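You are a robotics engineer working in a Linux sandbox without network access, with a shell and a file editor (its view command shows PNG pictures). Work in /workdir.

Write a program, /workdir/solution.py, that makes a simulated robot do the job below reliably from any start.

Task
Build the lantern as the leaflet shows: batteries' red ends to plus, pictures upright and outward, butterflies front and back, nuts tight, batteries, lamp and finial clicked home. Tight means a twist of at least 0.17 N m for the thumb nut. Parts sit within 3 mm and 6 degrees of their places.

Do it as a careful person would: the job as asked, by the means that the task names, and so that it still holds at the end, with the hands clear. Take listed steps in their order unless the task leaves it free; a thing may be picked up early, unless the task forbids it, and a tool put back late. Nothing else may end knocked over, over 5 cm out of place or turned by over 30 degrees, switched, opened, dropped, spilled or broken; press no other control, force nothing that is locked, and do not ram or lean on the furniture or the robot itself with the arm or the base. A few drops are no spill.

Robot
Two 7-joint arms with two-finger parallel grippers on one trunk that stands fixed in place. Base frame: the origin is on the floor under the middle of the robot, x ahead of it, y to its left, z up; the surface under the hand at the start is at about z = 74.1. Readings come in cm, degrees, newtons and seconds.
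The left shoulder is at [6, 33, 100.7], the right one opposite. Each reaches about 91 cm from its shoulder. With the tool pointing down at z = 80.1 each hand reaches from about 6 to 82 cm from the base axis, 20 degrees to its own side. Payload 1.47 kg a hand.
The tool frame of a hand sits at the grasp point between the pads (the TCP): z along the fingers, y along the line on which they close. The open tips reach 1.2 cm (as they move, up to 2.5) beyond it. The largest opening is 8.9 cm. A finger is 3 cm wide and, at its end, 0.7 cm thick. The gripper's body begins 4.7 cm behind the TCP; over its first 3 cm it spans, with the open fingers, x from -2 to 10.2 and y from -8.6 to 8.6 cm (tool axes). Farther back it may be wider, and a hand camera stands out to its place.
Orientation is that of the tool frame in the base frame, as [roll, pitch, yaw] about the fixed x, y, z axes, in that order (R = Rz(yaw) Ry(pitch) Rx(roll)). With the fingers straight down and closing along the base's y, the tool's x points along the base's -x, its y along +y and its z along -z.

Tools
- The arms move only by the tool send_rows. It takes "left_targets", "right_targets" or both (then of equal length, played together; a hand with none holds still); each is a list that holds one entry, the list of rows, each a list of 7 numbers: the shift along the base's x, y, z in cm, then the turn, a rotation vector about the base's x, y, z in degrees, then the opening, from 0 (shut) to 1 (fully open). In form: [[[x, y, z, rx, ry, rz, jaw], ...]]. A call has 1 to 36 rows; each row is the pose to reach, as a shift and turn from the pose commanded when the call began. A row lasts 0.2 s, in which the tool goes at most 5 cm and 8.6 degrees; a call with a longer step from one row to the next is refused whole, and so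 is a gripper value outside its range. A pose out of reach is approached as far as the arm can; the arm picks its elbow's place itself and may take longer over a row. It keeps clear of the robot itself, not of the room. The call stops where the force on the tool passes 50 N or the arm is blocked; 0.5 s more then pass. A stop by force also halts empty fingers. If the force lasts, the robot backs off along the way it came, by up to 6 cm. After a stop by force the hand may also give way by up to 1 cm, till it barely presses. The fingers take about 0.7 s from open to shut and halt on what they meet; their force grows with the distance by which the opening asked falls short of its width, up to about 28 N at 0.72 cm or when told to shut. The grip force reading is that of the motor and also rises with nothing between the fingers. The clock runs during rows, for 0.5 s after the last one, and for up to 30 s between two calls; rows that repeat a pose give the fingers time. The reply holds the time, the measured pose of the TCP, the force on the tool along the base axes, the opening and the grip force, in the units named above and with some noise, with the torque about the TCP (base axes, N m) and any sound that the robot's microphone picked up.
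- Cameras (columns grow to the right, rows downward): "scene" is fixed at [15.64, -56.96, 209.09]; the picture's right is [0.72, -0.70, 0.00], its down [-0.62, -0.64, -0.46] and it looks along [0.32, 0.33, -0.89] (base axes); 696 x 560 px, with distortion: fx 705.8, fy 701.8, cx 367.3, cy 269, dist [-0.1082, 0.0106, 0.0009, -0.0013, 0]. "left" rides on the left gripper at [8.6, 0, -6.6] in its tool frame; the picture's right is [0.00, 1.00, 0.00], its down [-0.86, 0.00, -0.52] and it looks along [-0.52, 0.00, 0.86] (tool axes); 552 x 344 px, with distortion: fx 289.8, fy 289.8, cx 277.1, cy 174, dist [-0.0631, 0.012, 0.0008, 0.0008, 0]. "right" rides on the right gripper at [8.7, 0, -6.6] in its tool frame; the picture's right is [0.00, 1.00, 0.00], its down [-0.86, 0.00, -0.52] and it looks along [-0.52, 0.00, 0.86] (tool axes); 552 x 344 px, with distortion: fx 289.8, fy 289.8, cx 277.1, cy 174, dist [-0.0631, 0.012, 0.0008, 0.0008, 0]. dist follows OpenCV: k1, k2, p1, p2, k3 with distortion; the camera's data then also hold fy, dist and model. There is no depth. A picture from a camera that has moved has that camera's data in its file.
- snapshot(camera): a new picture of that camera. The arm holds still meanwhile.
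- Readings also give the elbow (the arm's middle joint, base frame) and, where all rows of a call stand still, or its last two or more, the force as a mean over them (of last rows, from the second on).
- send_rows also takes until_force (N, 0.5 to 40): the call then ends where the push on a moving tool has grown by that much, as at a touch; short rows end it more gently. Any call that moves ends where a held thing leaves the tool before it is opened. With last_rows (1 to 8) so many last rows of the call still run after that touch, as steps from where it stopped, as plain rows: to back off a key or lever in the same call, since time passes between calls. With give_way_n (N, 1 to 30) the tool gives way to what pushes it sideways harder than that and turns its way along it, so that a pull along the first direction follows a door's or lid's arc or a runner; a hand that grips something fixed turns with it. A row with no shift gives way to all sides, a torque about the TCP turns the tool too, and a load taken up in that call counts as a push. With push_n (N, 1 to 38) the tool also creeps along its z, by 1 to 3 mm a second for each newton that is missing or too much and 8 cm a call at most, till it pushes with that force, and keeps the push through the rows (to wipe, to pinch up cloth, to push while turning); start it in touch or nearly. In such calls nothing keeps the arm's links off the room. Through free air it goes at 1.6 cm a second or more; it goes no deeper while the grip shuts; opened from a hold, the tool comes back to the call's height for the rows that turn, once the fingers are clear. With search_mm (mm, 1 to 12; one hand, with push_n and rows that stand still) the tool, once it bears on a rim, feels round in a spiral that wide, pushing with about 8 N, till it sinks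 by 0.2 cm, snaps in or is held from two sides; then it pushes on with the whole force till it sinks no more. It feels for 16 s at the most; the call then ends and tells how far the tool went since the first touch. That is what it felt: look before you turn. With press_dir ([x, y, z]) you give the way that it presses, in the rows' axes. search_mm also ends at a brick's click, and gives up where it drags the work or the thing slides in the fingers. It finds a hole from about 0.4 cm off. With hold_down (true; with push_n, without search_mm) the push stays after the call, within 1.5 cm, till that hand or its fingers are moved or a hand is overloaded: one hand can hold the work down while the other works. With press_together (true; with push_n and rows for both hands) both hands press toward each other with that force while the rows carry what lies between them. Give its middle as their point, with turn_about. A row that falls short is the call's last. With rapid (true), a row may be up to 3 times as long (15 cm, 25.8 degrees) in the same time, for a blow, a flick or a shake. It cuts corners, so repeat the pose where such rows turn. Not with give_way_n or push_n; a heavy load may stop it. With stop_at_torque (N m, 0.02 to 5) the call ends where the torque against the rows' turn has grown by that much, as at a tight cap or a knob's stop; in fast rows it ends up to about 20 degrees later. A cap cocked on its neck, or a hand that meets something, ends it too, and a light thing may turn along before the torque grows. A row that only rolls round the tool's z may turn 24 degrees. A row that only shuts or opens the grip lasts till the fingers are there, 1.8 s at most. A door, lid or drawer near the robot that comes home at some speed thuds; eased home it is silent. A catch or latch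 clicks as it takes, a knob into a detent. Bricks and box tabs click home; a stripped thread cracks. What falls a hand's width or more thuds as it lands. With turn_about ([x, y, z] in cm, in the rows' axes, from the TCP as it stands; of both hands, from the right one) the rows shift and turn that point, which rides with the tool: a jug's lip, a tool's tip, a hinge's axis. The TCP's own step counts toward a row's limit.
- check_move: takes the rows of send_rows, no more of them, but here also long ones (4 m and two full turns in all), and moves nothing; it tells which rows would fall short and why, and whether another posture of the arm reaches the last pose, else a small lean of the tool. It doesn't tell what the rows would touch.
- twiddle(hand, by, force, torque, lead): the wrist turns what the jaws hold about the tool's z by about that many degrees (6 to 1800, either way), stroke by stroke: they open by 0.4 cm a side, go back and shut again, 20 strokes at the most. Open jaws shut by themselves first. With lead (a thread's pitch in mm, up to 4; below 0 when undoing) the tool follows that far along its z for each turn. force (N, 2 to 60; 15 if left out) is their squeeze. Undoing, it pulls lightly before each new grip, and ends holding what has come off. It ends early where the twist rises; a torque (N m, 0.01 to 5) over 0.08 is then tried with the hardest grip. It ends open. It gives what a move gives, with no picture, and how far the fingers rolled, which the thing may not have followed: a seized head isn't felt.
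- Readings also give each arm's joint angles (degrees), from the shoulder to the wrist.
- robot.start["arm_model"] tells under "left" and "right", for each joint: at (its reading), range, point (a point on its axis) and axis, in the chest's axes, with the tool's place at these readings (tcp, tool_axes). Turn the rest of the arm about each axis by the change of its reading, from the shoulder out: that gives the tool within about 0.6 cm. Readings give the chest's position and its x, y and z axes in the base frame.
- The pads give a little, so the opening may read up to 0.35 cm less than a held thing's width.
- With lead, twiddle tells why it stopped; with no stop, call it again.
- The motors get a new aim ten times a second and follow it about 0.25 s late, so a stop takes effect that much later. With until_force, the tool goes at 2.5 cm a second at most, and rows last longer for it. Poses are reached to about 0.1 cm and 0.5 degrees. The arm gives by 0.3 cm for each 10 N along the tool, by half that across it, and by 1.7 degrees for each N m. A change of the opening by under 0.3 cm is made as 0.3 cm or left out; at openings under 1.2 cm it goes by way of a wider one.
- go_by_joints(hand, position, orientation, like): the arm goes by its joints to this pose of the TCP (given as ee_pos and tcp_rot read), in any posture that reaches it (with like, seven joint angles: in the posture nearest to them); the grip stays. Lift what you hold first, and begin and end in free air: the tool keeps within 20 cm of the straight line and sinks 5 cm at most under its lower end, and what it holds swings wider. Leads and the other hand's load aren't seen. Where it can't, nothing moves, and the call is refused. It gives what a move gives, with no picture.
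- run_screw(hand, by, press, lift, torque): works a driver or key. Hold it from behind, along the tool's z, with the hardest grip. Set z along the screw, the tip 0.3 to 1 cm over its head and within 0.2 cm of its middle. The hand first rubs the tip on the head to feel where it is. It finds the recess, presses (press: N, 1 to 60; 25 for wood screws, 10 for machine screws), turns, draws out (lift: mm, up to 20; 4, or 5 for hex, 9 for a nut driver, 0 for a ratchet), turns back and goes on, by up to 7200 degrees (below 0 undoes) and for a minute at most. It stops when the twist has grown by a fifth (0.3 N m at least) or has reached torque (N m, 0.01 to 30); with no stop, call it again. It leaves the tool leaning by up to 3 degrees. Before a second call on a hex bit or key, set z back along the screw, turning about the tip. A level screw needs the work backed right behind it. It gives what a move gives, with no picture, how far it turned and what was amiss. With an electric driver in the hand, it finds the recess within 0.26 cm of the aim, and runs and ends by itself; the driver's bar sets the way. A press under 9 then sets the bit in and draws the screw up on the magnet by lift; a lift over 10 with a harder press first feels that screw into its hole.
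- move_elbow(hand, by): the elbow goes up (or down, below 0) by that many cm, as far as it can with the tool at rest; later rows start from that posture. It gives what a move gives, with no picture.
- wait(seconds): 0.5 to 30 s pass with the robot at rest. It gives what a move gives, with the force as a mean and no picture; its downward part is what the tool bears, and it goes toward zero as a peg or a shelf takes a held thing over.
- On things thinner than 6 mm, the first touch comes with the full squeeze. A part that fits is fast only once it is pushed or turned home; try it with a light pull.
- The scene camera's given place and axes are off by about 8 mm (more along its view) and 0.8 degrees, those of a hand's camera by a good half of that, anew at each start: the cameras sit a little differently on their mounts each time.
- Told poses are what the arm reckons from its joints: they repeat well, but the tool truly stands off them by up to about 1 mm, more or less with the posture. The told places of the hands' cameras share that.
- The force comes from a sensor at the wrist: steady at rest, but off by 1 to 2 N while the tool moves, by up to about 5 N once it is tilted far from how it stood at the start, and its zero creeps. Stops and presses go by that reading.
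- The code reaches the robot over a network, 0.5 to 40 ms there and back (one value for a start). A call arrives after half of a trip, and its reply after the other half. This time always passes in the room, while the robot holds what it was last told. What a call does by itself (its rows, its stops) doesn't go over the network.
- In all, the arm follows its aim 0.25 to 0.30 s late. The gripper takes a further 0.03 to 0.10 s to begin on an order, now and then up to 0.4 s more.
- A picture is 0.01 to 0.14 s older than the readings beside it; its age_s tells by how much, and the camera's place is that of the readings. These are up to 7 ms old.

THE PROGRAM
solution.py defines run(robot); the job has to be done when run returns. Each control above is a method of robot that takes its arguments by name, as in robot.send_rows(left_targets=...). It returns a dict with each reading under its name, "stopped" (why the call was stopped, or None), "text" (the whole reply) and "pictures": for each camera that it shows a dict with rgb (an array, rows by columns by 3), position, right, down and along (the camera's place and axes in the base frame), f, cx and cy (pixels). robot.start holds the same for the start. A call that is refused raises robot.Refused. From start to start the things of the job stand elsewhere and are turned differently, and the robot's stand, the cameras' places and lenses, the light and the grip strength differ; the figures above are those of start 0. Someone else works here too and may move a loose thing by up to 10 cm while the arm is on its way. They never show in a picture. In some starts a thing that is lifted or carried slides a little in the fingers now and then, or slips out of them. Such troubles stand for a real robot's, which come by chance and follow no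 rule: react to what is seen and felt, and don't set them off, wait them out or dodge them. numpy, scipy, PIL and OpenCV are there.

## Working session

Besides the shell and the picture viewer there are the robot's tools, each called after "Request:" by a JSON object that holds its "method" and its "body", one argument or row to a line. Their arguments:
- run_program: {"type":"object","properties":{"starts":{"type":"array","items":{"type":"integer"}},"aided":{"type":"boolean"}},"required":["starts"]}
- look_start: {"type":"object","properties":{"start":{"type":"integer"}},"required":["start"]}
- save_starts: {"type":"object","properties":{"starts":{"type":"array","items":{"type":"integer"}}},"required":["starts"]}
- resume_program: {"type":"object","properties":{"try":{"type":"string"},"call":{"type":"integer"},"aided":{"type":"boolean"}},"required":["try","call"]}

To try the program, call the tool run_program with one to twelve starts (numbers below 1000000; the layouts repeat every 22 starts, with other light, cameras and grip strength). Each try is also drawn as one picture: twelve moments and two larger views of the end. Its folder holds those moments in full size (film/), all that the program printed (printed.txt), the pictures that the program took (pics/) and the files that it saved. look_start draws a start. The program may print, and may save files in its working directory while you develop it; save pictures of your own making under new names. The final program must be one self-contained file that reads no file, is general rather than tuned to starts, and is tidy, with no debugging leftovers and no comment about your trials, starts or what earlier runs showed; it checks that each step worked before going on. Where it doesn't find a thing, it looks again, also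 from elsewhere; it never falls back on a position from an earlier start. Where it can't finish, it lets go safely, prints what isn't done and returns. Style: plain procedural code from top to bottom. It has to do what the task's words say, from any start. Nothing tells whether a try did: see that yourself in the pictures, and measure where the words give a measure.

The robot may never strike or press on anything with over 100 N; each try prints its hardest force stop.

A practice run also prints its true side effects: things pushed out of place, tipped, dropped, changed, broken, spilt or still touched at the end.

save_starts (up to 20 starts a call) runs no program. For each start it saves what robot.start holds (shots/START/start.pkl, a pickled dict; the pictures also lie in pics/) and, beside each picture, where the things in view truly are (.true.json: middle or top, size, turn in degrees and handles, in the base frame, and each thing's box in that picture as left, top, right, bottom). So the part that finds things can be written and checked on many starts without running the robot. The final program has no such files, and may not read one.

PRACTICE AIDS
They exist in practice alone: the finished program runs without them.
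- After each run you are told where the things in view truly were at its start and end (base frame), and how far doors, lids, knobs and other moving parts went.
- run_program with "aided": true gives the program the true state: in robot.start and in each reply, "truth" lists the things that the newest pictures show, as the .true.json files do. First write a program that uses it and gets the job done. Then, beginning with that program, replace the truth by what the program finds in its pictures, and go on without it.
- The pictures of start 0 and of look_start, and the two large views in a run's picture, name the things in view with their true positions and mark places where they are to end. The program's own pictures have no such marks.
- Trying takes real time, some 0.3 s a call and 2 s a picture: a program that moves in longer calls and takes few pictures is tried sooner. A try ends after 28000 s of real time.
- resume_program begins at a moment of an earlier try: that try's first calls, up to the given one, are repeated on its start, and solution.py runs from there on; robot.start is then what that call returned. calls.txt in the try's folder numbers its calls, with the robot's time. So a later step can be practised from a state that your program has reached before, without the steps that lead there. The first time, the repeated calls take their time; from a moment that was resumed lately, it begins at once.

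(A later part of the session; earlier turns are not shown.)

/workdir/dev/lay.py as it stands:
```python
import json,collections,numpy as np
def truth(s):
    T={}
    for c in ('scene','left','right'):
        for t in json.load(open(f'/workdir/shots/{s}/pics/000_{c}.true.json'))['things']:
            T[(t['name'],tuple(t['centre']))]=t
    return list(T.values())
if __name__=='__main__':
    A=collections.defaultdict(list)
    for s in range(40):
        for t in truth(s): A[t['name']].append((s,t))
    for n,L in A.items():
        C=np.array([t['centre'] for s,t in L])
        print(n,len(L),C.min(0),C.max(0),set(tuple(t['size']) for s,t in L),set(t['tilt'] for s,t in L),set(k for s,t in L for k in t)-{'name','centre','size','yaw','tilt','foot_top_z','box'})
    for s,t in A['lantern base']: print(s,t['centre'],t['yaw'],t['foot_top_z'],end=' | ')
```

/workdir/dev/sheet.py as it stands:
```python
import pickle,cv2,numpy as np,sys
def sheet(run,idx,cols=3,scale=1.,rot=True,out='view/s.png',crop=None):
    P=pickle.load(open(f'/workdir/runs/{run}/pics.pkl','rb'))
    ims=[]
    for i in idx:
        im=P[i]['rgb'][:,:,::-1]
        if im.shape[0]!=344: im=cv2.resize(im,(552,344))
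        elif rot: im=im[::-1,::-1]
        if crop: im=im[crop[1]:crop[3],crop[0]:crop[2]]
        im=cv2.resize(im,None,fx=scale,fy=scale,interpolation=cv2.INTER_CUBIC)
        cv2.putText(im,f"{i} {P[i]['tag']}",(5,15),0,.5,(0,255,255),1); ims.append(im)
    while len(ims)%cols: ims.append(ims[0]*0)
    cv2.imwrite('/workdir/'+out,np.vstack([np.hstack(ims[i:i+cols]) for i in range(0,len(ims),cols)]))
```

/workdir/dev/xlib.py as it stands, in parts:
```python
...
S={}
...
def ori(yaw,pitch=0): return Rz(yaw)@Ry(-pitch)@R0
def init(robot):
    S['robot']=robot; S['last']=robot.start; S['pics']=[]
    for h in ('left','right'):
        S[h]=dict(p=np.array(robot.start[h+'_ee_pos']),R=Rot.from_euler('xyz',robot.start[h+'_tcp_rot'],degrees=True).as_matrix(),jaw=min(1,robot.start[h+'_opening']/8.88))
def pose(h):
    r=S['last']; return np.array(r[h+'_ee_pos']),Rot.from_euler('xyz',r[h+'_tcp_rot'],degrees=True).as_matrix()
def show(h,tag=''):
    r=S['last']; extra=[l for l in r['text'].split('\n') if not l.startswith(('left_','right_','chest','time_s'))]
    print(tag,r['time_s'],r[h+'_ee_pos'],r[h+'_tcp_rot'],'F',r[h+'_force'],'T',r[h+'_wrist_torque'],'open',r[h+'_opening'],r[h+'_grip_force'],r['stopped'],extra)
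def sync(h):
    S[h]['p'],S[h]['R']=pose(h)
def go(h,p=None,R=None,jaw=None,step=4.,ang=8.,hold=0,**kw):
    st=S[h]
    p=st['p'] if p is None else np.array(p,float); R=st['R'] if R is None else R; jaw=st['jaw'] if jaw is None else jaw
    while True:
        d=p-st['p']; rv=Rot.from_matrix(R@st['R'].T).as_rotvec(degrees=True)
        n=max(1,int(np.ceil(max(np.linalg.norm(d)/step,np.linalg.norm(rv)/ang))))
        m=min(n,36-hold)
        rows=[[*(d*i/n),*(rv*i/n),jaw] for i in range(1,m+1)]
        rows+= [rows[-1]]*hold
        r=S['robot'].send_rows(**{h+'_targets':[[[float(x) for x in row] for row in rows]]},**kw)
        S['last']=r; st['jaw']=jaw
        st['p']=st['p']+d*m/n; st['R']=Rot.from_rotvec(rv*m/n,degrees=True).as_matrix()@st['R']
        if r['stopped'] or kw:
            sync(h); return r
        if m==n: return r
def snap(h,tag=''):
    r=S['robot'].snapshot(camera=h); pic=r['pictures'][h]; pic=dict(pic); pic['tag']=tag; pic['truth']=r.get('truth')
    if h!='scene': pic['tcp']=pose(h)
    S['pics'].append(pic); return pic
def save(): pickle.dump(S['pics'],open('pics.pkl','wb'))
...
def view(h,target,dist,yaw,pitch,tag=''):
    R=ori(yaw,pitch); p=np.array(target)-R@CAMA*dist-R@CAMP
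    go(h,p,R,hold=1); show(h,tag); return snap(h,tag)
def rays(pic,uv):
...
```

View /workdir/view/s.png

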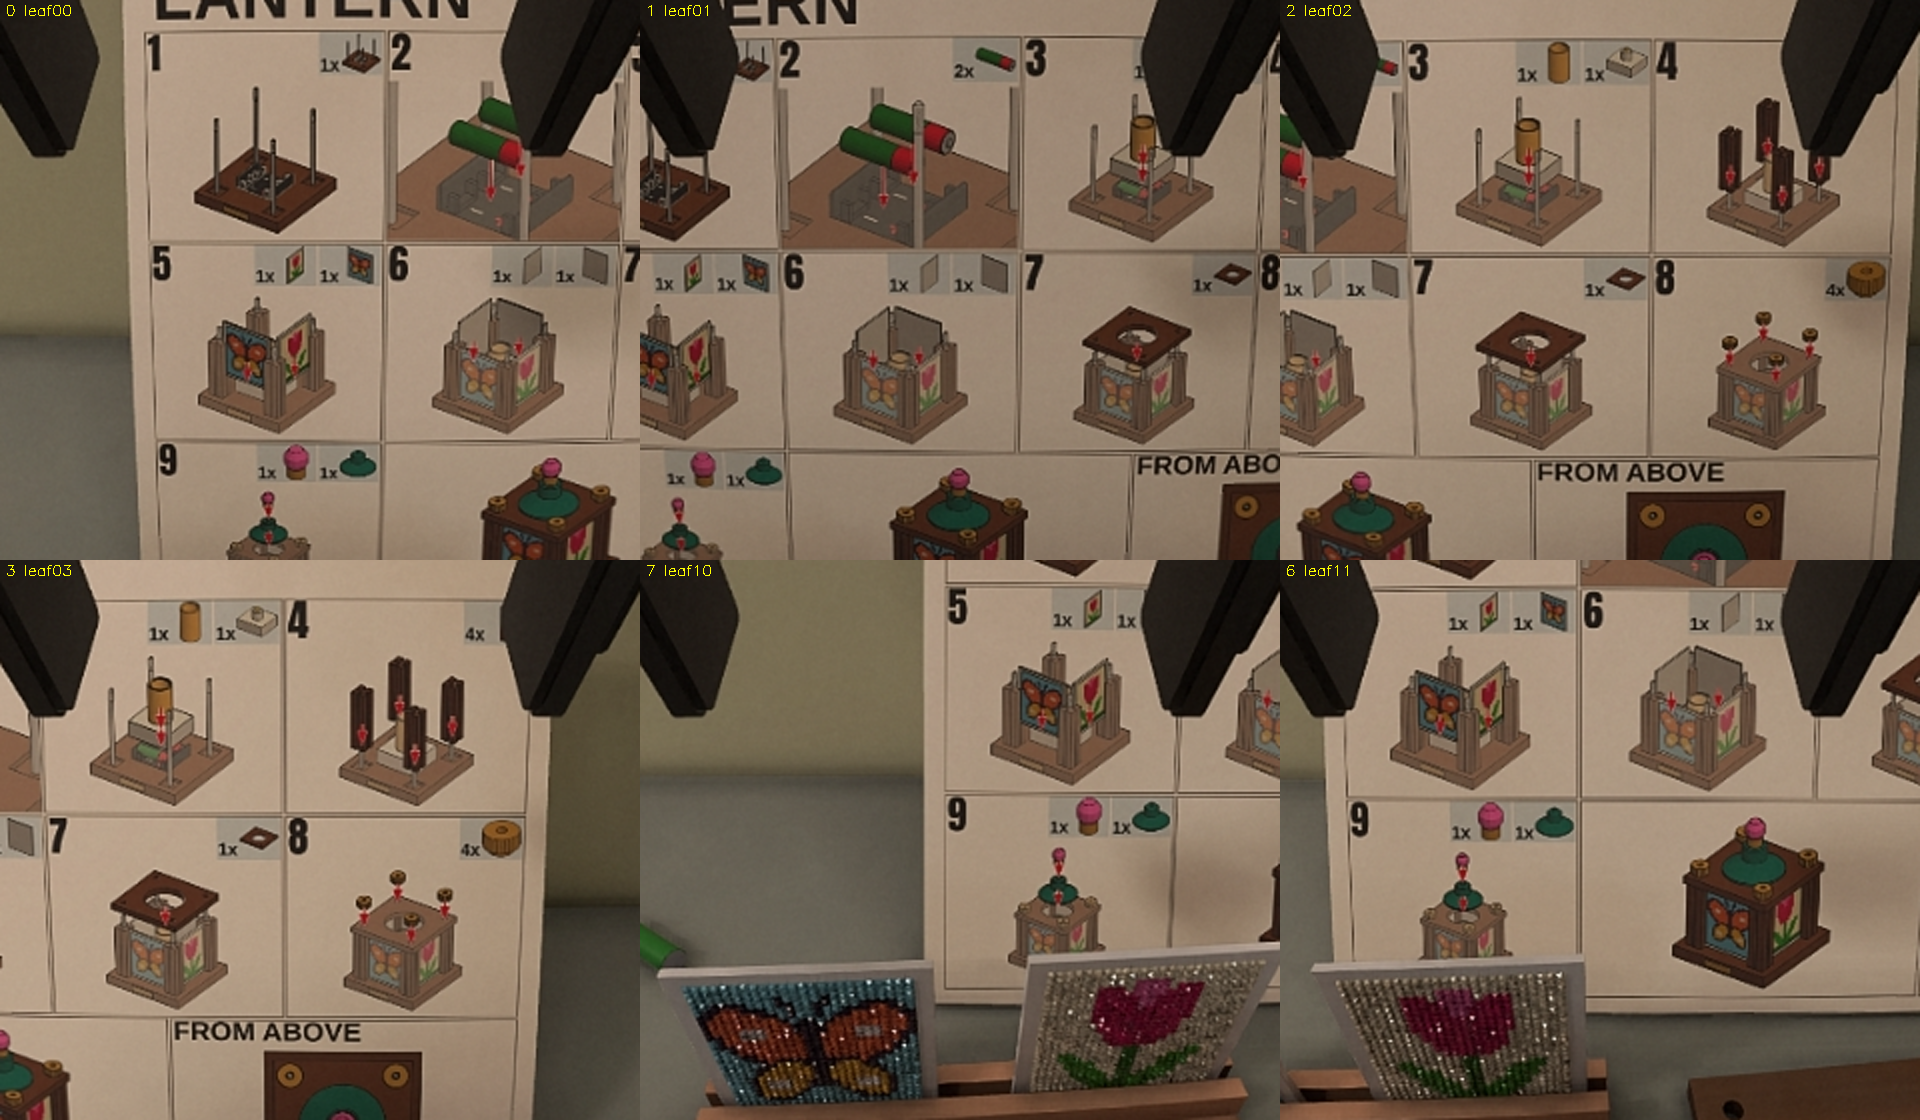

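View /workdir/view/s2.png

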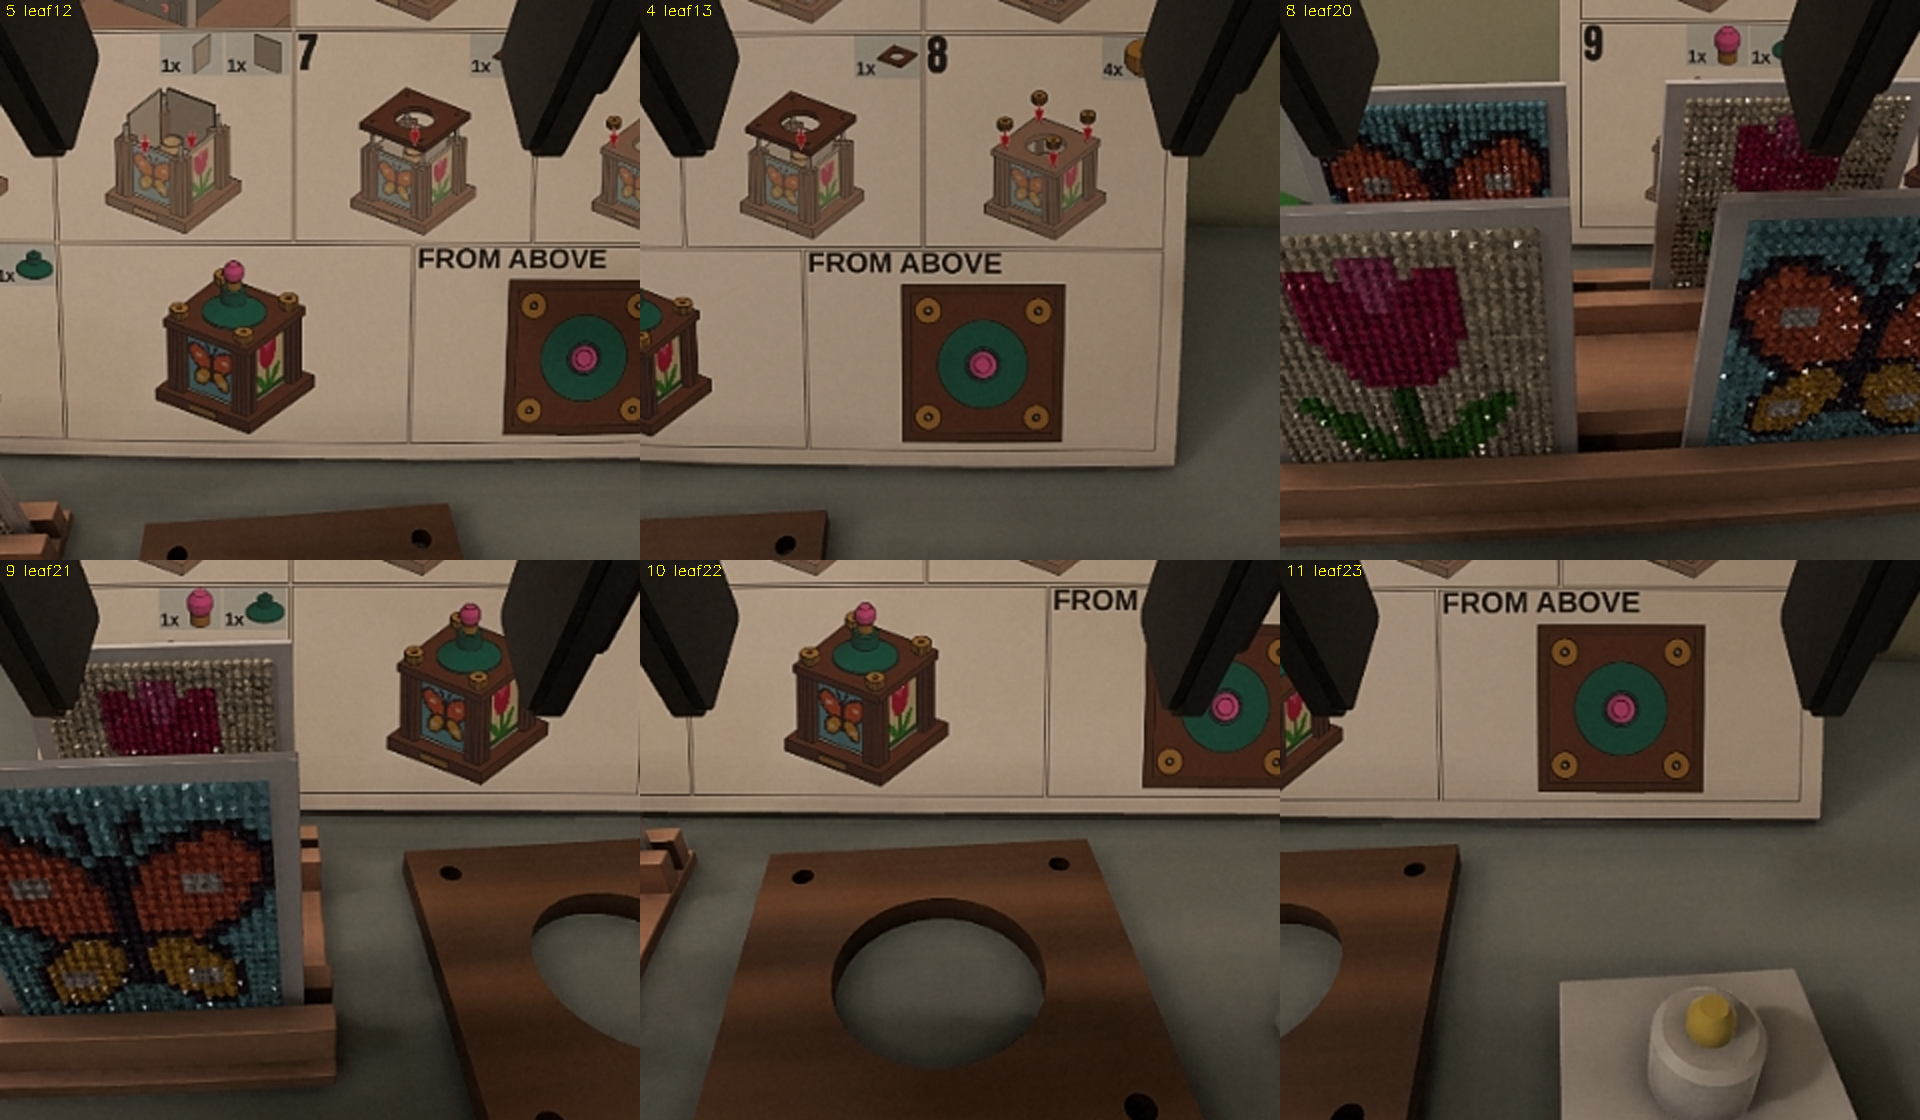

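```bash
cd /workdir; sed -n 14,17p runs/004_start0/printed.txt; python3 -c "
import sys;sys.path.insert(0,'dev')
from sheet import *
sheet('004_start0',[12,13,14,15,16,17],2,1.7)
sheet('004_start0',[18,19,20,21,22,23,24],3,1.2,out='view/s2.png')
"
```

```text
base top 25.9 [33.55, -6.28, 92.82] [-178.5, -36.2, 170.4] F [0.3, -0.2, 0.0] T [0.04, 0.04, -0.03] open 8.88 0.0 None ["right joints allow a turn about the tool's z of: [320.0, -100.0]"]
base obl 27.5 [24.86, -5.08, 92.61] [-179.6, -4.9, 170.7] F [0.4, -0.1, 0.1] T [0.01, 0.06, -0.01] open 8.88 0.1 None ["right joints allow a turn about the tool's z of: [290.0, -110.0]"]
base obl 30.7 [29.02, -10.44, 92.63] [-179.6, -5.0, -99.2] F [0.1, 0.1, 0.1] T [-0.01, 0.01, 0.0] open 8.88 0.1 None ["right joints allow a turn about the tool's z of: [360.0, -20.0]"]
base obl 36.1 [30.25, -1.03, 92.62] [-179.6, -5.0, 80.9] F [0.1, -0.6, 0.1] T [0.1, 0.0, 0.0] open 8.88 0.0 None ["right joints allow a turn about the tool's z of: [200.0, -190.0]"]
```

View /workdir/view/s.png

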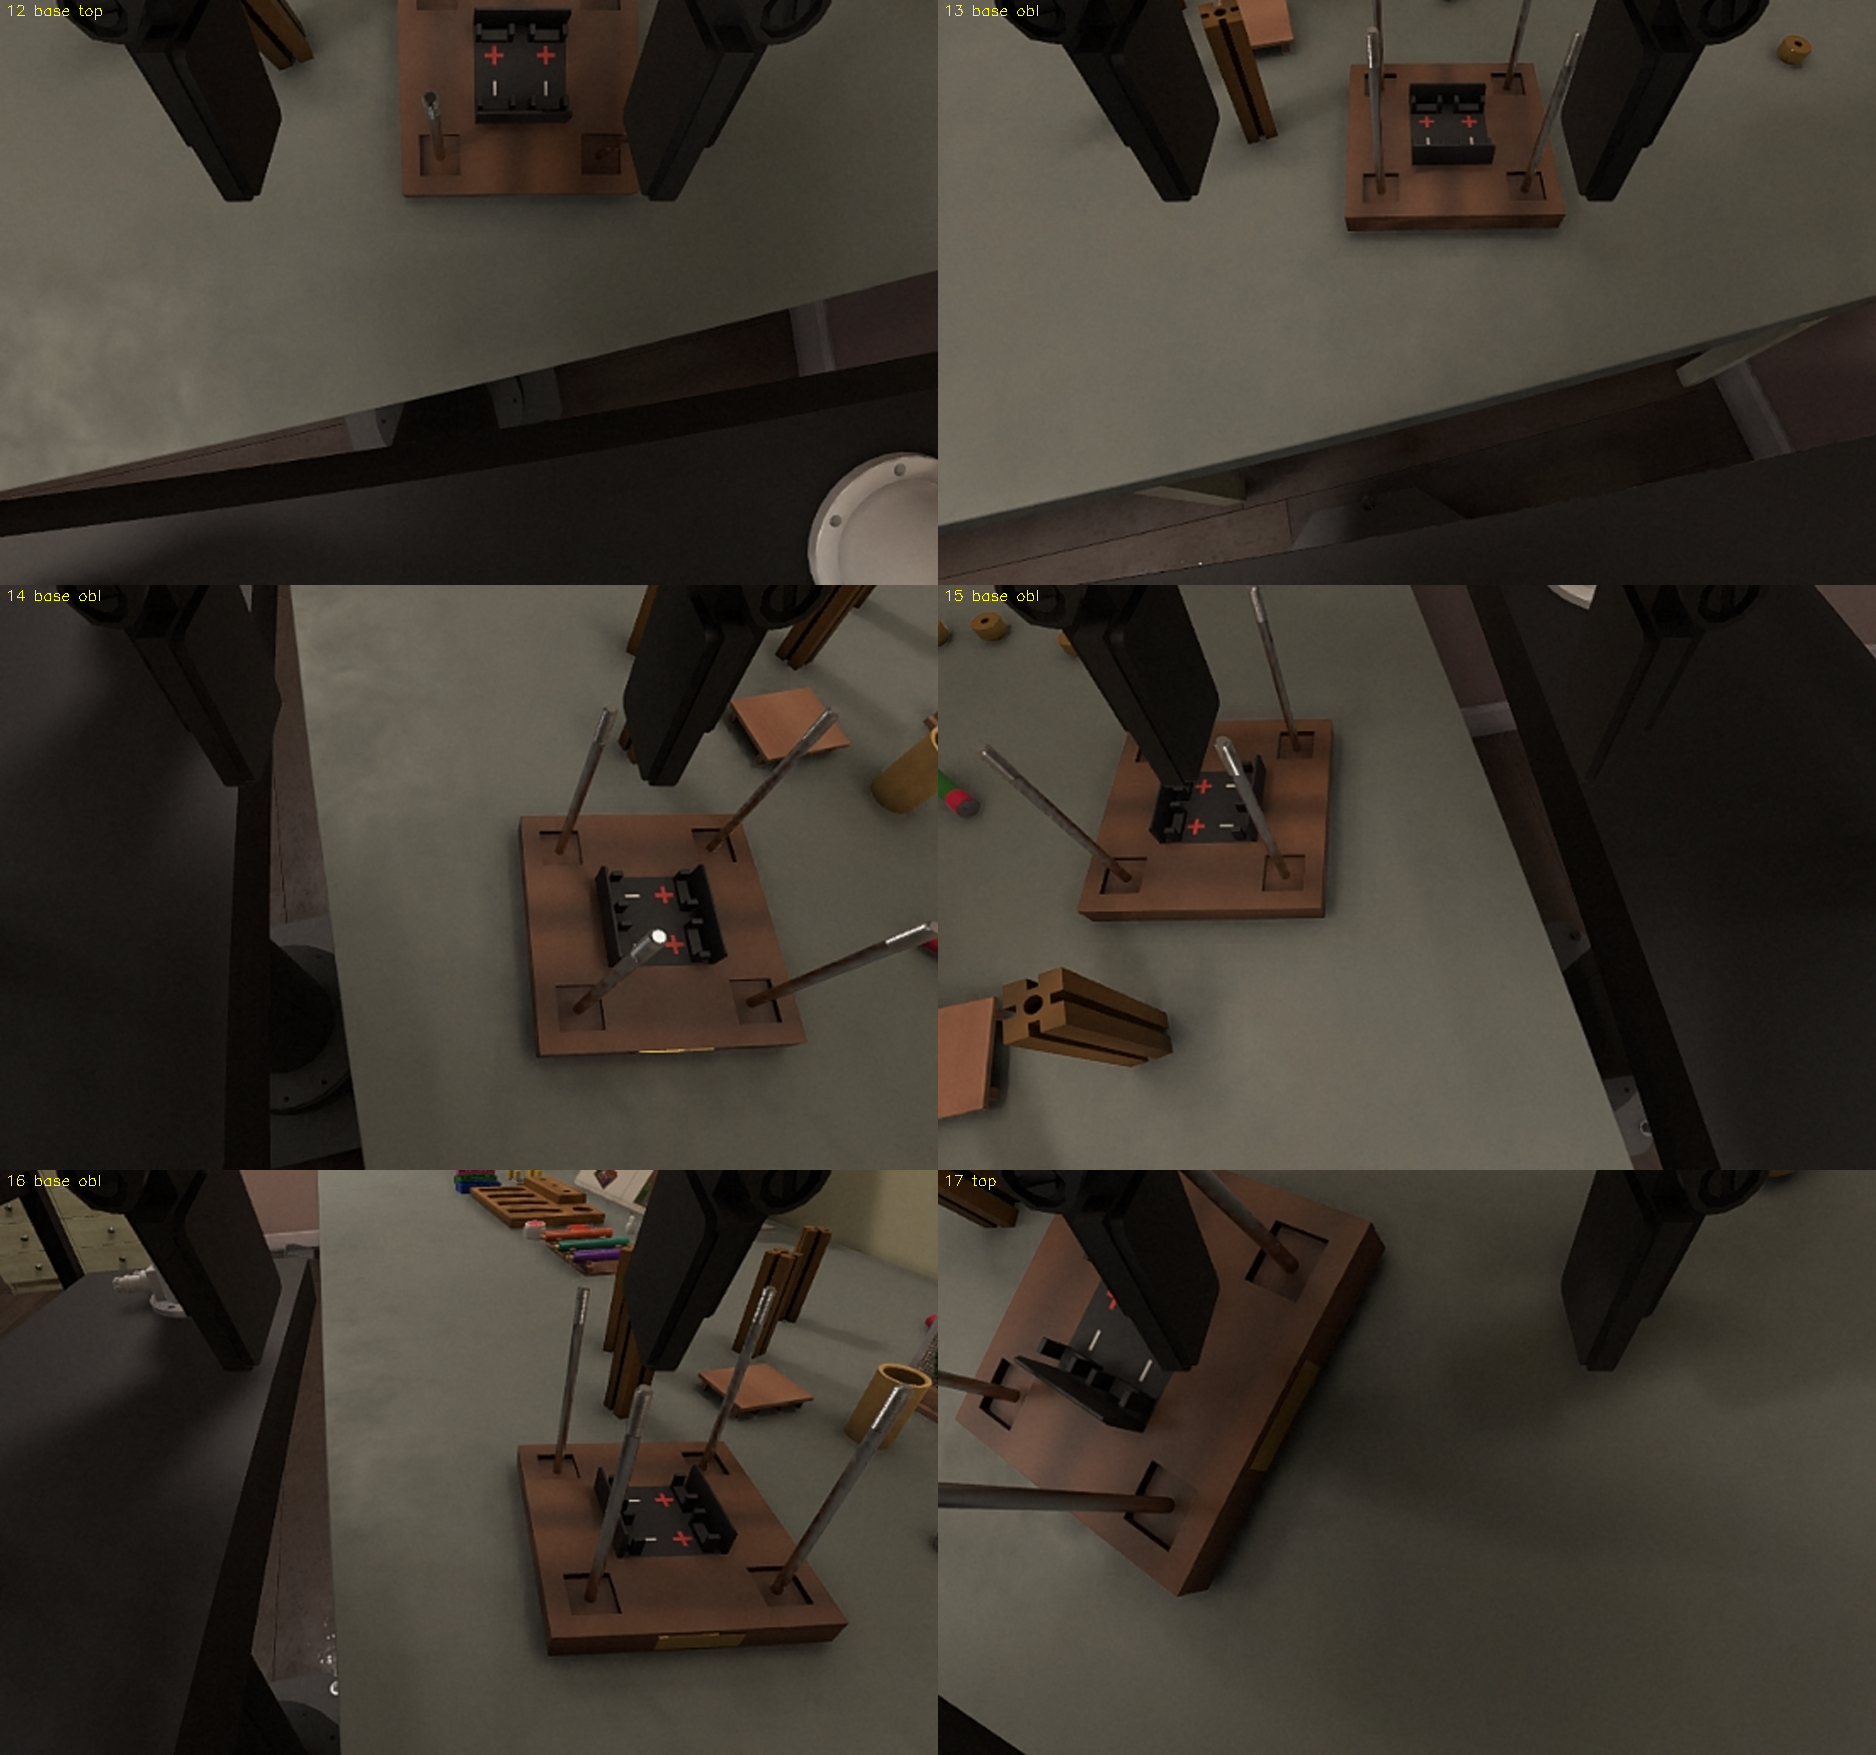

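View /workdir/view/s2.png

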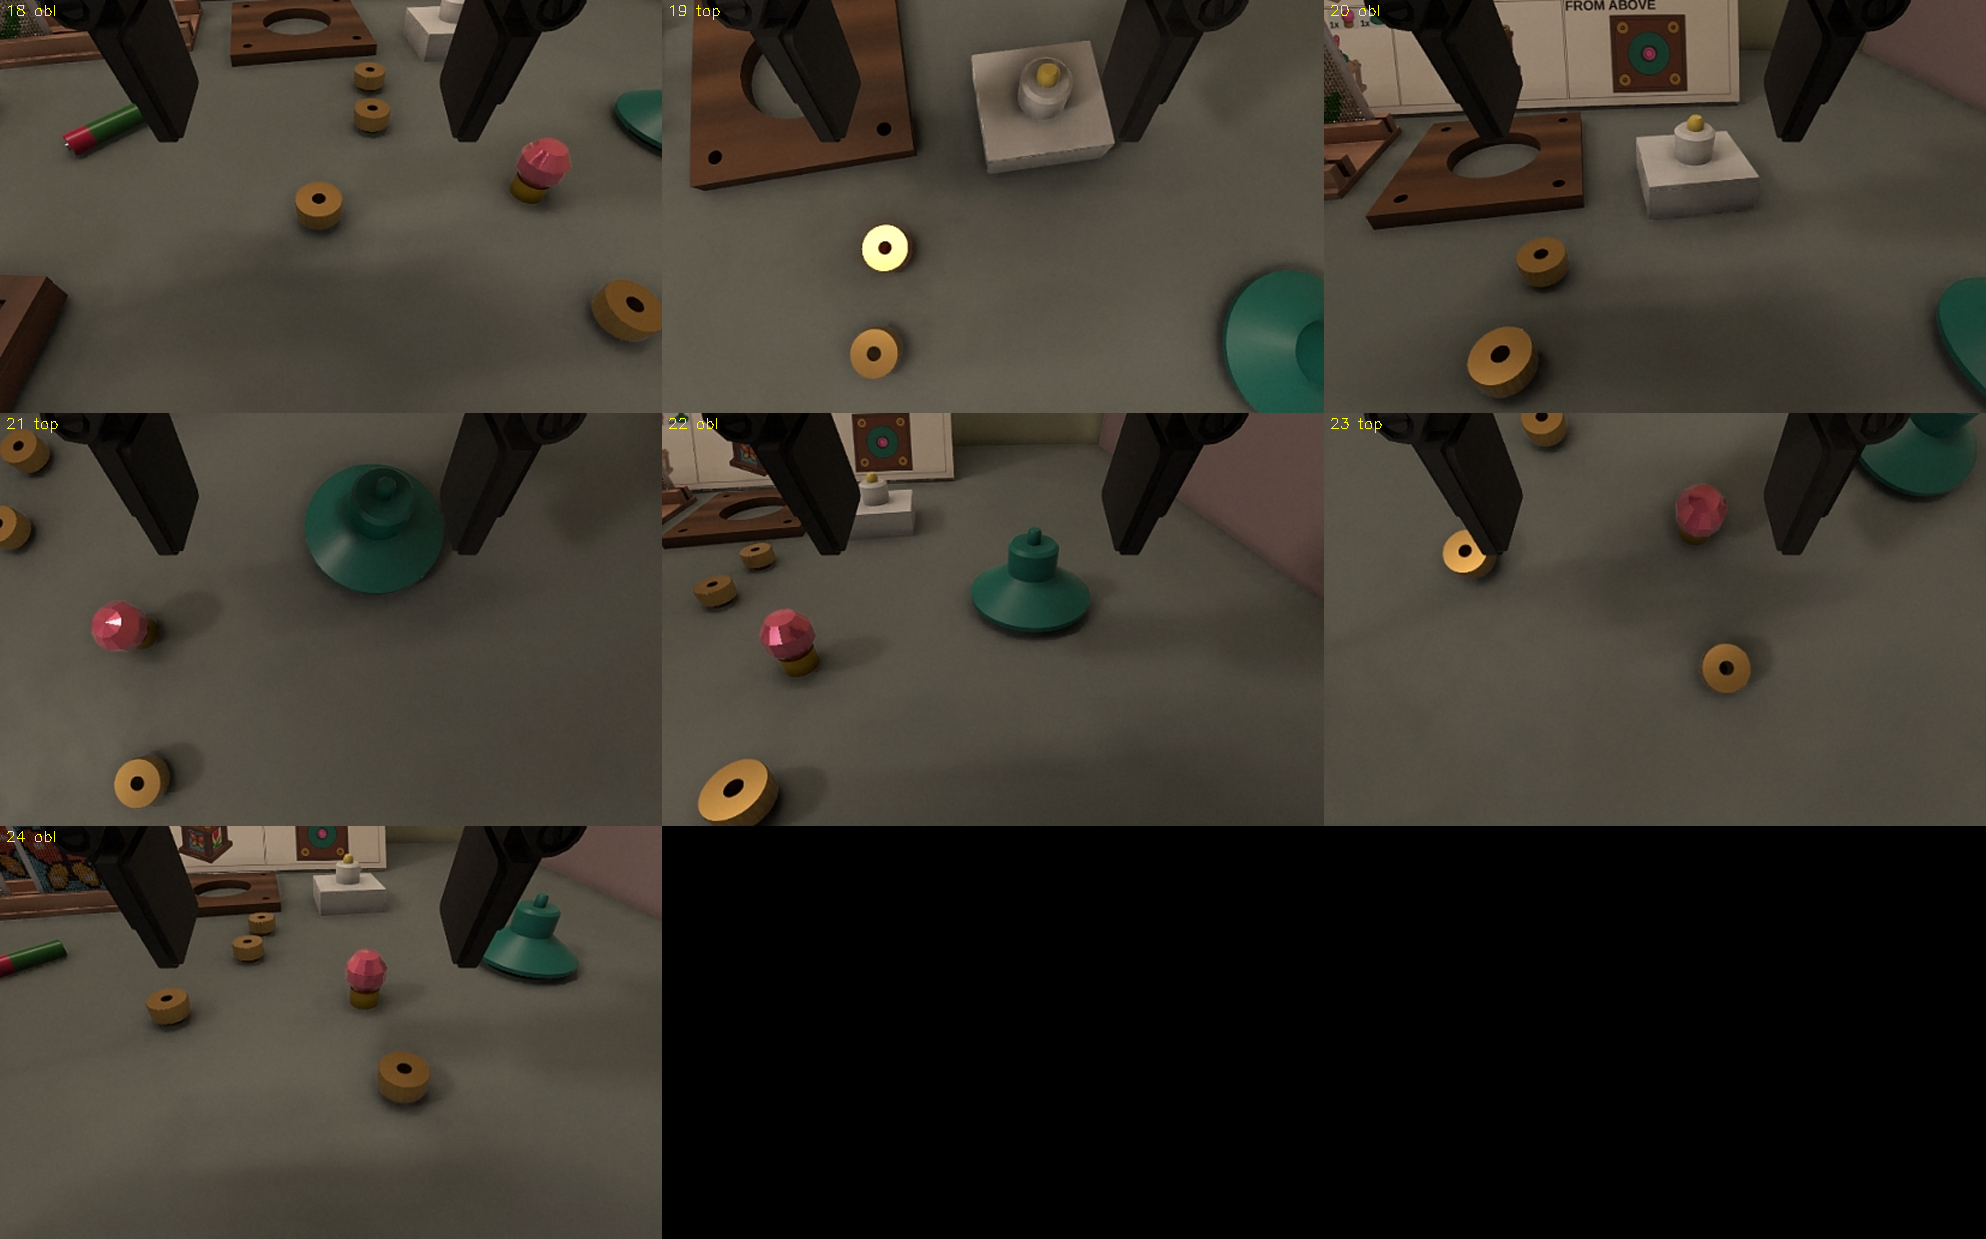

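```bash
cd /workdir; stat -c '%y %n' solution.py runs/004_start0/film.png
python3 -c "
import sys;sys.path.insert(0,'dev')
from lay import *
for s in range(22):
    o=[]
    for t in truth(s):
        c=np.array(t['centre'][:2]); l=np.linalg.norm(c-[6,33]); r=np.linalg.norm(c-[6,-33])
        if min(l,r)>69.5 or 'base' in t['name']: o.append(f\"{t['name'].split()[-1]}({c[0]:.0f},{c[1]:.0f},{t['yaw']:.0f}) L{l:.0f} R{r:.0f}\")
    print(s,'; '.join(o))
"; pip list 2>/dev/null | head -50; which gcc g++
```

```text
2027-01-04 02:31:21.016545390 +0000 solution.py
1970-01-01 00:00:00.000000000 +0000 runs/004_start0/film.png
0 base(40,-11,-8) L55 R40; panel(69,-3,-82) L73 R70; panel(76,-2,-82) L78 R76; panel(77,-12,-82) L84 R74; battery(83,10,63) L81 R88
1 base(52,-2,155) L58 R55; panel(78,18,-62) L74 R88; frame(82,-16,-85) L90 R78; roof(78,-37,-120) L101 R72
2 base(66,-3,-83) L70 R67; panel(75,2,-82) L75 R77; panel(73,13,-82) L70 R81; panel(80,14,-82) L76 R87; panel(81,3,-82) L81 R84; frame(76,-19,-78) L88 R72; roof(79,-40,-168) L104 R73
3 base(62,8,-80) L62 R69; panel(77,24,-80) L71 R91; panel(79,14,-80) L75 R86; frame(76,-6,-78) L80 R75
4 base(59,4,176) L60 R65; panel(79,19,-95) L74 R90; panel(78,9,-95) L76 R83; battery(71,-3,157) L75 R72
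5 base(54,-11,-24) L65 R52; panel(74,8,-90) L72 R79; panel(74,-2,-90) L77 R74; battery(77,-12,106) L84 R74
6 base(64,-9,-99) L71 R62; post(72,11,-84) L70 R80; panel(74,-8,-100) L79 R72; panel(76,3,-100) L76 R78; panel(82,2,-100) L82 R84; panel(80,-9,-100) L85 R78
7 base(55,3,-132) L57 R61; shade(72,-13,12) L81 R70; panel(76,22,-83) L71 R89; panel(77,11,-83) L74 R84; frame(82,-8,-164) L86 R80; battery(78,38,-147) L73 R102
8 base(39,-25,172) L67 R34; post(74,18,-104) L70 R85; post(74,10,-89) L71 R80; panel(74,1,-122) L75 R76; panel(80,-2,-122) L82 R80; panel(74,-11,-122) L81 R72; battery(87,22,135) L82 R98
9 base(43,29,26) L38 R73; panel(78,17,-105) L74 R87; panel(75,6,-105) L74 R80
10 base(52,1,123) L56 R57; panel(75,16,-66) L71 R84; panel(77,28,-66) L71 R94; panel(81,18,-66) L76 R91; frame(83,-3,-75) L85 R83; battery(75,6,156) L74 R79
11 base(59,-6,-96) L65 R59; panel(71,4,-102) L71 R75; panel(79,13,-102) L76 R87; panel(77,3,-102) L77 R80; frame(74,-15,-83) L83 R70; battery(77,31,-138) L71 R95
12 base(48,-26,59) L73 R43; panel(78,-13,-100) L85 R74; panel(80,-3,-100) L82 R80; panel(86,-4,-100) L88 R85; panel(84,-14,-100) L91 R80; frame(78,-36,-112) L99 R72
13 base(61,-6,1) L67 R62; panel(72,-5,-89) L76 R72; panel(72,6,-89) L71 R76; panel(78,6,-89) L77 R82; panel(79,-4,-89) L82 R78; frame(76,-20,-77) L88 R71; roof(80,-35,-86) L100 R74
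14 base(53,-3,104) L59 R55; panel(71,5,-76) L71 R76; panel(75,17,-76) L71 R85; panel(78,7,-76) L76 R82; roof(76,-41,108) L102 R71
15 base(59,1,-97) L62 R63; panel(71,6,-93) L70 R76; panel(78,16,-93) L74 R87; panel(78,6,-93) L77 R81; battery(76,30,154) L70 R94
16 base(59,-14,-90) L71 R56; panel(76,6,-89) L74 R80; panel(76,-4,-89) L79 R75; battery(82,14,22) L78 R89
17 base(59,-1,-111) L63 R62; panel(72,2,-101) L73 R75; panel(74,13,-101) L71 R82; panel(81,12,-101) L78 R87; panel(79,1,-101) L79 R80; battery(71,-9,-14) L78 R70
18 base(50,1,84) L54 R56; panel(74,5,-82) L73 R78
19 base(53,-4,92) L60 R55; panel(72,6,-96) L71 R76; panel(79,15,-96) L75 R88; panel(78,5,-96) L78 R82; battery(71,-7,3) L76 R70
20 base(55,-9,9) L65 R55; panel(70,-4,-87) L74 R71; panel(76,7,-87) L75 R81; panel(77,-3,-87) L80 R77
21 base(60,-3,92) L65 R62; panel(76,24,-119) L70 R90; panel(82,21,-119) L76 R93; panel(76,12,-119) L74 R83; frame(75,-16,-92) L84 R71; battery(77,36,148) L71 R98which: no gcc in (/usr/local/sbin:/usr/local/bin:/usr/sbin:/usr/bin:/sbin:/bin)
which: no g++ in (/usr/local/sbin:/usr/local/bin:/usr/sbin:/usr/bin:/sbin:/bin)
```

```bash
cd /workdir; python3 - <<'E'
s=open('dev/xlib.py').read()
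s=s.replace("""    while True:
        d=p-st['p']""","""    while True:
        sync(h)
        d=p-st['p']""")
s=s.replace("""        if r['stopped'] or kw:""","""        if r['stopped'] or kw or 'out of reach' in r['text']:""")
s=s.replace("""    go(h,p,R,hold=1); show(h,tag); return snap(h,tag)""","""    over(h,p,R); show(h,tag); return snap(h,tag)
def over(h,p,R,safe=94):
    c=pose(h)[0]
    if c[2]<safe-.5: go(h,[c[0],c[1],safe])
    go(h,[p[0],p[1],max(p[2],safe)],R,hold=1)
    if p[2]<safe: go(h,p,R,step=2.5,hold=2)""")
s=s.replace("r[h+'_grip_force'],r['stopped'],extra)","r[h+'_grip_force'],r[h+'_joint angles'],[e for e in extra if 'joints allow' not in e])")
open('dev/xlib.py','w').write(s)
E
cat dev/xlib.py > solution.py; cat >> solution.py <<'E'
def run(robot):
    init(robot); t0=time.time()
    go('left',[40,40,108])
    B=[39.8,-11,78]
    for yaw,pitch,d in ((-8,-31,25),(-8,0,25),(-40,10,26),(-98,-10,24),(-98,25,28),(-140,0,25),(-188,-10,24),(-230,0,25),(-278,0,24),(-278,25,28)):
        view('right',B,d,yaw,pitch,'base')
    over('right',[39.8,-11,82],ori(-278)); snap('right','holder')
    over('right',[39.8,-11,82],ori(-188)); snap('right','holder')
    over('right',[39.8,-11,82],ori(-98)); snap('right','holder')
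    over('right',[39.8,-11,82],ori(-8)); snap('right','holder')
    for n,t,d in (('nut',[51.4,-29.4,75],13),('finial',[53.5,-41,75.5],15),('roof',[58.8,-53.4,76.7],17),('lamp',[71.3,-40.6,76.5],17),('battery',[58.1,-16,74.8],14)):
        view('right',t,d,-30,-20,n)
        view('right',t,d,-30,15,n)
        if n!='battery': view('right',t,d,-100,5,n)
    view('right',[74,-27.2,75],19,-10,0,'frame')
    view('right',[72,-27.2,75],22,-30,-15,'frame')
    view('right',[60.8,-4.4,77],20,-10,0,'shade')
    view('right',[60.8,-4.4,77],20,-90,-10,'shade')
    view('right',[72,-8,79],22,8,10,'rack')
    view('right',[70,-10,79],22,-70,0,'rack')
    view('right',[71,-13,79],20,0,-10,'rack')
    view('right',[43.9,1.9,81],17,0,-20,'post')
    view('right',[43.9,1.9,81],18,-90,0,'post')
    view('right',[43.9,1.9,81],18,-10,10,'post')
    over('right',[36,-38,88],ori(-30))
    for j in (1,.8,.6,.4,.25,.15,0,1):
        go('right',jaw=j,hold=2); show('right','jaw'); snap('right',f'jaw{j}')['opening']=S['last']['right_opening']
    go('right',[40,-12,108],ori(0))
    view('left',[40,-12,116],36,-90,55,'hand side')
    go('right',jaw=0,hold=2); p=snap('left','hand side shut'); p['other']=pose('right')
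    go('right',None,ori(-90),hold=1); p=snap('left','hand front shut'); p['other']=pose('right')
    go('right',jaw=.35,hold=2); p=snap('left','hand front .35'); p['other']=pose('right')
    go('right',jaw=1,hold=2); p=snap('left','hand front open'); p['other']=pose('right')
    print(time.time()-t0)
    save()
E
```

```text
(no output)
```

Request:
{"method": "run_program", "body": {
  "starts": [0],
  "aided": true
}}

```text
start 0: the program ran to its end; ended at 208 s after 178 calls; force stops 0; side effects: none; picture: runs/005_start0/film.png
truly, at the start (base frame, cm): lantern base middle [39.8, -11.0, 80.6], turned -8.0 degrees; amber shade middle [60.8, -4.4, 76.7], turned 40.0 degrees; grooved post middle [47.6, 11.7, 78.7], turned -132.0 degrees; grooved post middle [43.9, 1.9, 78.7], turned -79.0 degrees; grooved post middle [68.8, 16.2, 78.7], turned -118.0 degrees; grooved post middle [59.8, 9.3, 78.7], turned -66.0 degrees; butterfly panel middle [70.5, -13.4, 79.1], turned -82.0 degrees; tulip panel middle [69.0, -2.9, 79.1], turned -82.0 degrees; butterfly panel middle [75.6, -2.0, 79.1], turned -82.0 degrees; tulip panel middle [77.1, -12.5, 79.1], turned -82.0 degrees; top frame middle [74.0, -27.2, 74.6], turned -81.0 degrees; lantern roof middle [58.8, -53.4, 76.7], turned -139.0 degrees; battery middle [83.4, 9.9, 74.8], turned 63.0 degrees; battery middle [58.1, -16.0, 74.8], turned 137.0 degrees; lamp unit middle [71.3, -40.6, 76.5], turned 99.0 degrees; thumb nut middle [51.4, -29.4, 74.8], turned -73.0 degrees
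truly, at the end (base frame, cm): lantern base middle [39.8, -11.0, 80.6], turned -8.0 degrees; amber shade middle [60.8, -4.4, 76.7], turned 40.0 degrees; grooved post middle [47.6, 11.7, 78.7], turned -132.0 degrees; grooved post middle [43.9, 1.9, 78.7], turned -79.0 degrees; grooved post middle [68.8, 16.2, 78.7], turned -118.0 degrees; grooved post middle [59.8, 9.3, 78.7], turned -66.0 degrees; butterfly panel middle [70.5, -13.4, 79.1], turned -82.0 degrees; tulip panel middle [69.0, -2.9, 79.1], turned -82.0 degrees; butterfly panel middle [75.6, -2.0, 79.1], turned -82.0 degrees; tulip panel middle [77.1, -12.5, 79.1], turned -82.0 degrees; top frame middle [74.0, -27.2, 74.6], turned -81.0 degrees; lantern roof middle [58.8, -53.4, 76.7], turned -139.0 degrees; battery middle [83.4, 9.9, 74.8], turned 63.0 degrees; battery middle [58.1, -16.0, 74.8], turned 137.0 degrees; lamp unit middle [71.3, -40.6, 76.5], turned 99.0 degrees; thumb nut middle [51.4, -29.4, 74.8], turned -73.0 degrees
7, -134.7] ['right hand out of reach, approached as far as the arm can: row 2 (row 2: the arm is stretched; short by 0.5 cm and 4.0 degrees)']
post 182.1 [65.06, -8.02, 93.92] [-177.9, -9.8, 161.0] F [0.6, -0.1, -0.1] T [0.01, 0.07, 0.0] open 8.88 0.0 [22.0, 76.8, 14.8, -3.5, -9.9, 115.3, -138.3] ['right hand out of reach, approached as far as the arm can: row 1 (row 1: joint 4 at its end (1 is at the shoulder); short by 2.1 cm and 2.0 degrees)']
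post 183.6 [64.84, -7.76, 93.89] [-177.9, -9.8, 159.8] F [0.5, -0.4, -0.2] T [0.05, 0.06, 0.0] open 8.88 0.1 [22.3, 77.4, 14.8, -4.6, -9.7, 115.7, -136.9] ['right hand out of reach, approached as far as the arm can: row 1 (row 1: joint 4 at its end (1 is at the shoulder); short by 2.3 cm and 7.0 degrees)']
post 185.4 [64.78, -7.57, 93.97] [-177.9, -9.8, 159.8] F [0.0, 0.1, 0.1] T [-0.02, -0.01, 0.0] open 8.88 0.1 [22.5, 77.2, 14.8, -4.4, -9.7, 115.7, -136.7] ['right hand out of reach, approached as far as the arm can: row 1 (row 1: joint 4 at its end (1 is at the shoulder); short by 2.2 cm and 2.0 degrees)']
jaw 188.1 [64.7, -7.8, 94.13] [-177.5, -10.0, 159.7] F [0.5, -0.2, 0.0] T [0.02, 0.05, 0.0] open 8.88 0.0 [22.3, 76.7, 14.7, -3.7, -9.8, 115.9, -136.7] []
jaw 189.5 [64.7, -7.83, 94.01] [-177.5, -10.0, 159.7] F [0.6, -0.3, -0.2] T [0.04, 0.08, 0.0] open 7.08 0.1 [22.3, 76.9, 14.7, -4.0, -9.8, 116.0, -136.8] []
jaw 191.0 [64.69, -7.81, 94.13] [-177.5, -10.0, 159.7] F [0.3, -0.1, 0.0] T [0.01, 0.03, -0.01] open 5.28 0.0 [22.3, 76.7, 14.7, -3.7, -9.8, 115.9, -136.7] []
jaw 192.6 [64.68, -7.81, 94.13] [-177.5, -10.0, 159.7] F [0.3, -0.2, 0.0] T [0.01, 0.03, 0.0] open 3.6 0.0 [22.3, 76.7, 14.7, -3.7, -9.8, 115.9, -136.7] []
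jaw 194.0 [64.68, -7.81, 94.13] [-177.5, -10.0, 159.7] F [0.4, -0.2, 0.0] T [0.01, 0.04, 0.0] open 2.2 0.1 [22.3, 76.7, 14.7, -3.7, -9.8, 115.9, -136.7] []
jaw 195.4 [64.76, -7.72, 94.02] [-177.5, -10.0, 159.7] F [0.6, -0.1, 0.1] T [0.0, 0.08, 0.0] open 1.27 0.0 [22.3, 76.6, 14.7, -3.3, -9.8, 115.6, -136.7] []
jaw 196.6 [64.7, -7.8, 94.12] [-177.5, -10.0, 159.7] F [0.1, -0.2, 0.3] T [0.02, 0.0, 0.0] open 0.0 22.7 [22.3, 76.7, 14.7, -3.7, -9.8, 115.9, -136.7] []
jaw 198.4 [64.74, -7.83, 94.1] [-177.5, -10.0, 159.7] F [0.3, 0.1, 0.3] T [-0.02, 0.02, 0.01] open 8.88 0.1 [22.2, 76.6, 14.7, -3.5, -9.8, 115.8, -136.7] []
hand side 202.7 [40.04, 13.5, 121.72] [-179.8, 55.0, 90.2] F [-0.9, 0.5, 1.2] T [0.1, -0.1, 0.09] open 8.88 0.1 [175.1, -111.0, 3.0, 114.4, -81.2, 127.4, -175.3] []
136.5006902217865
```

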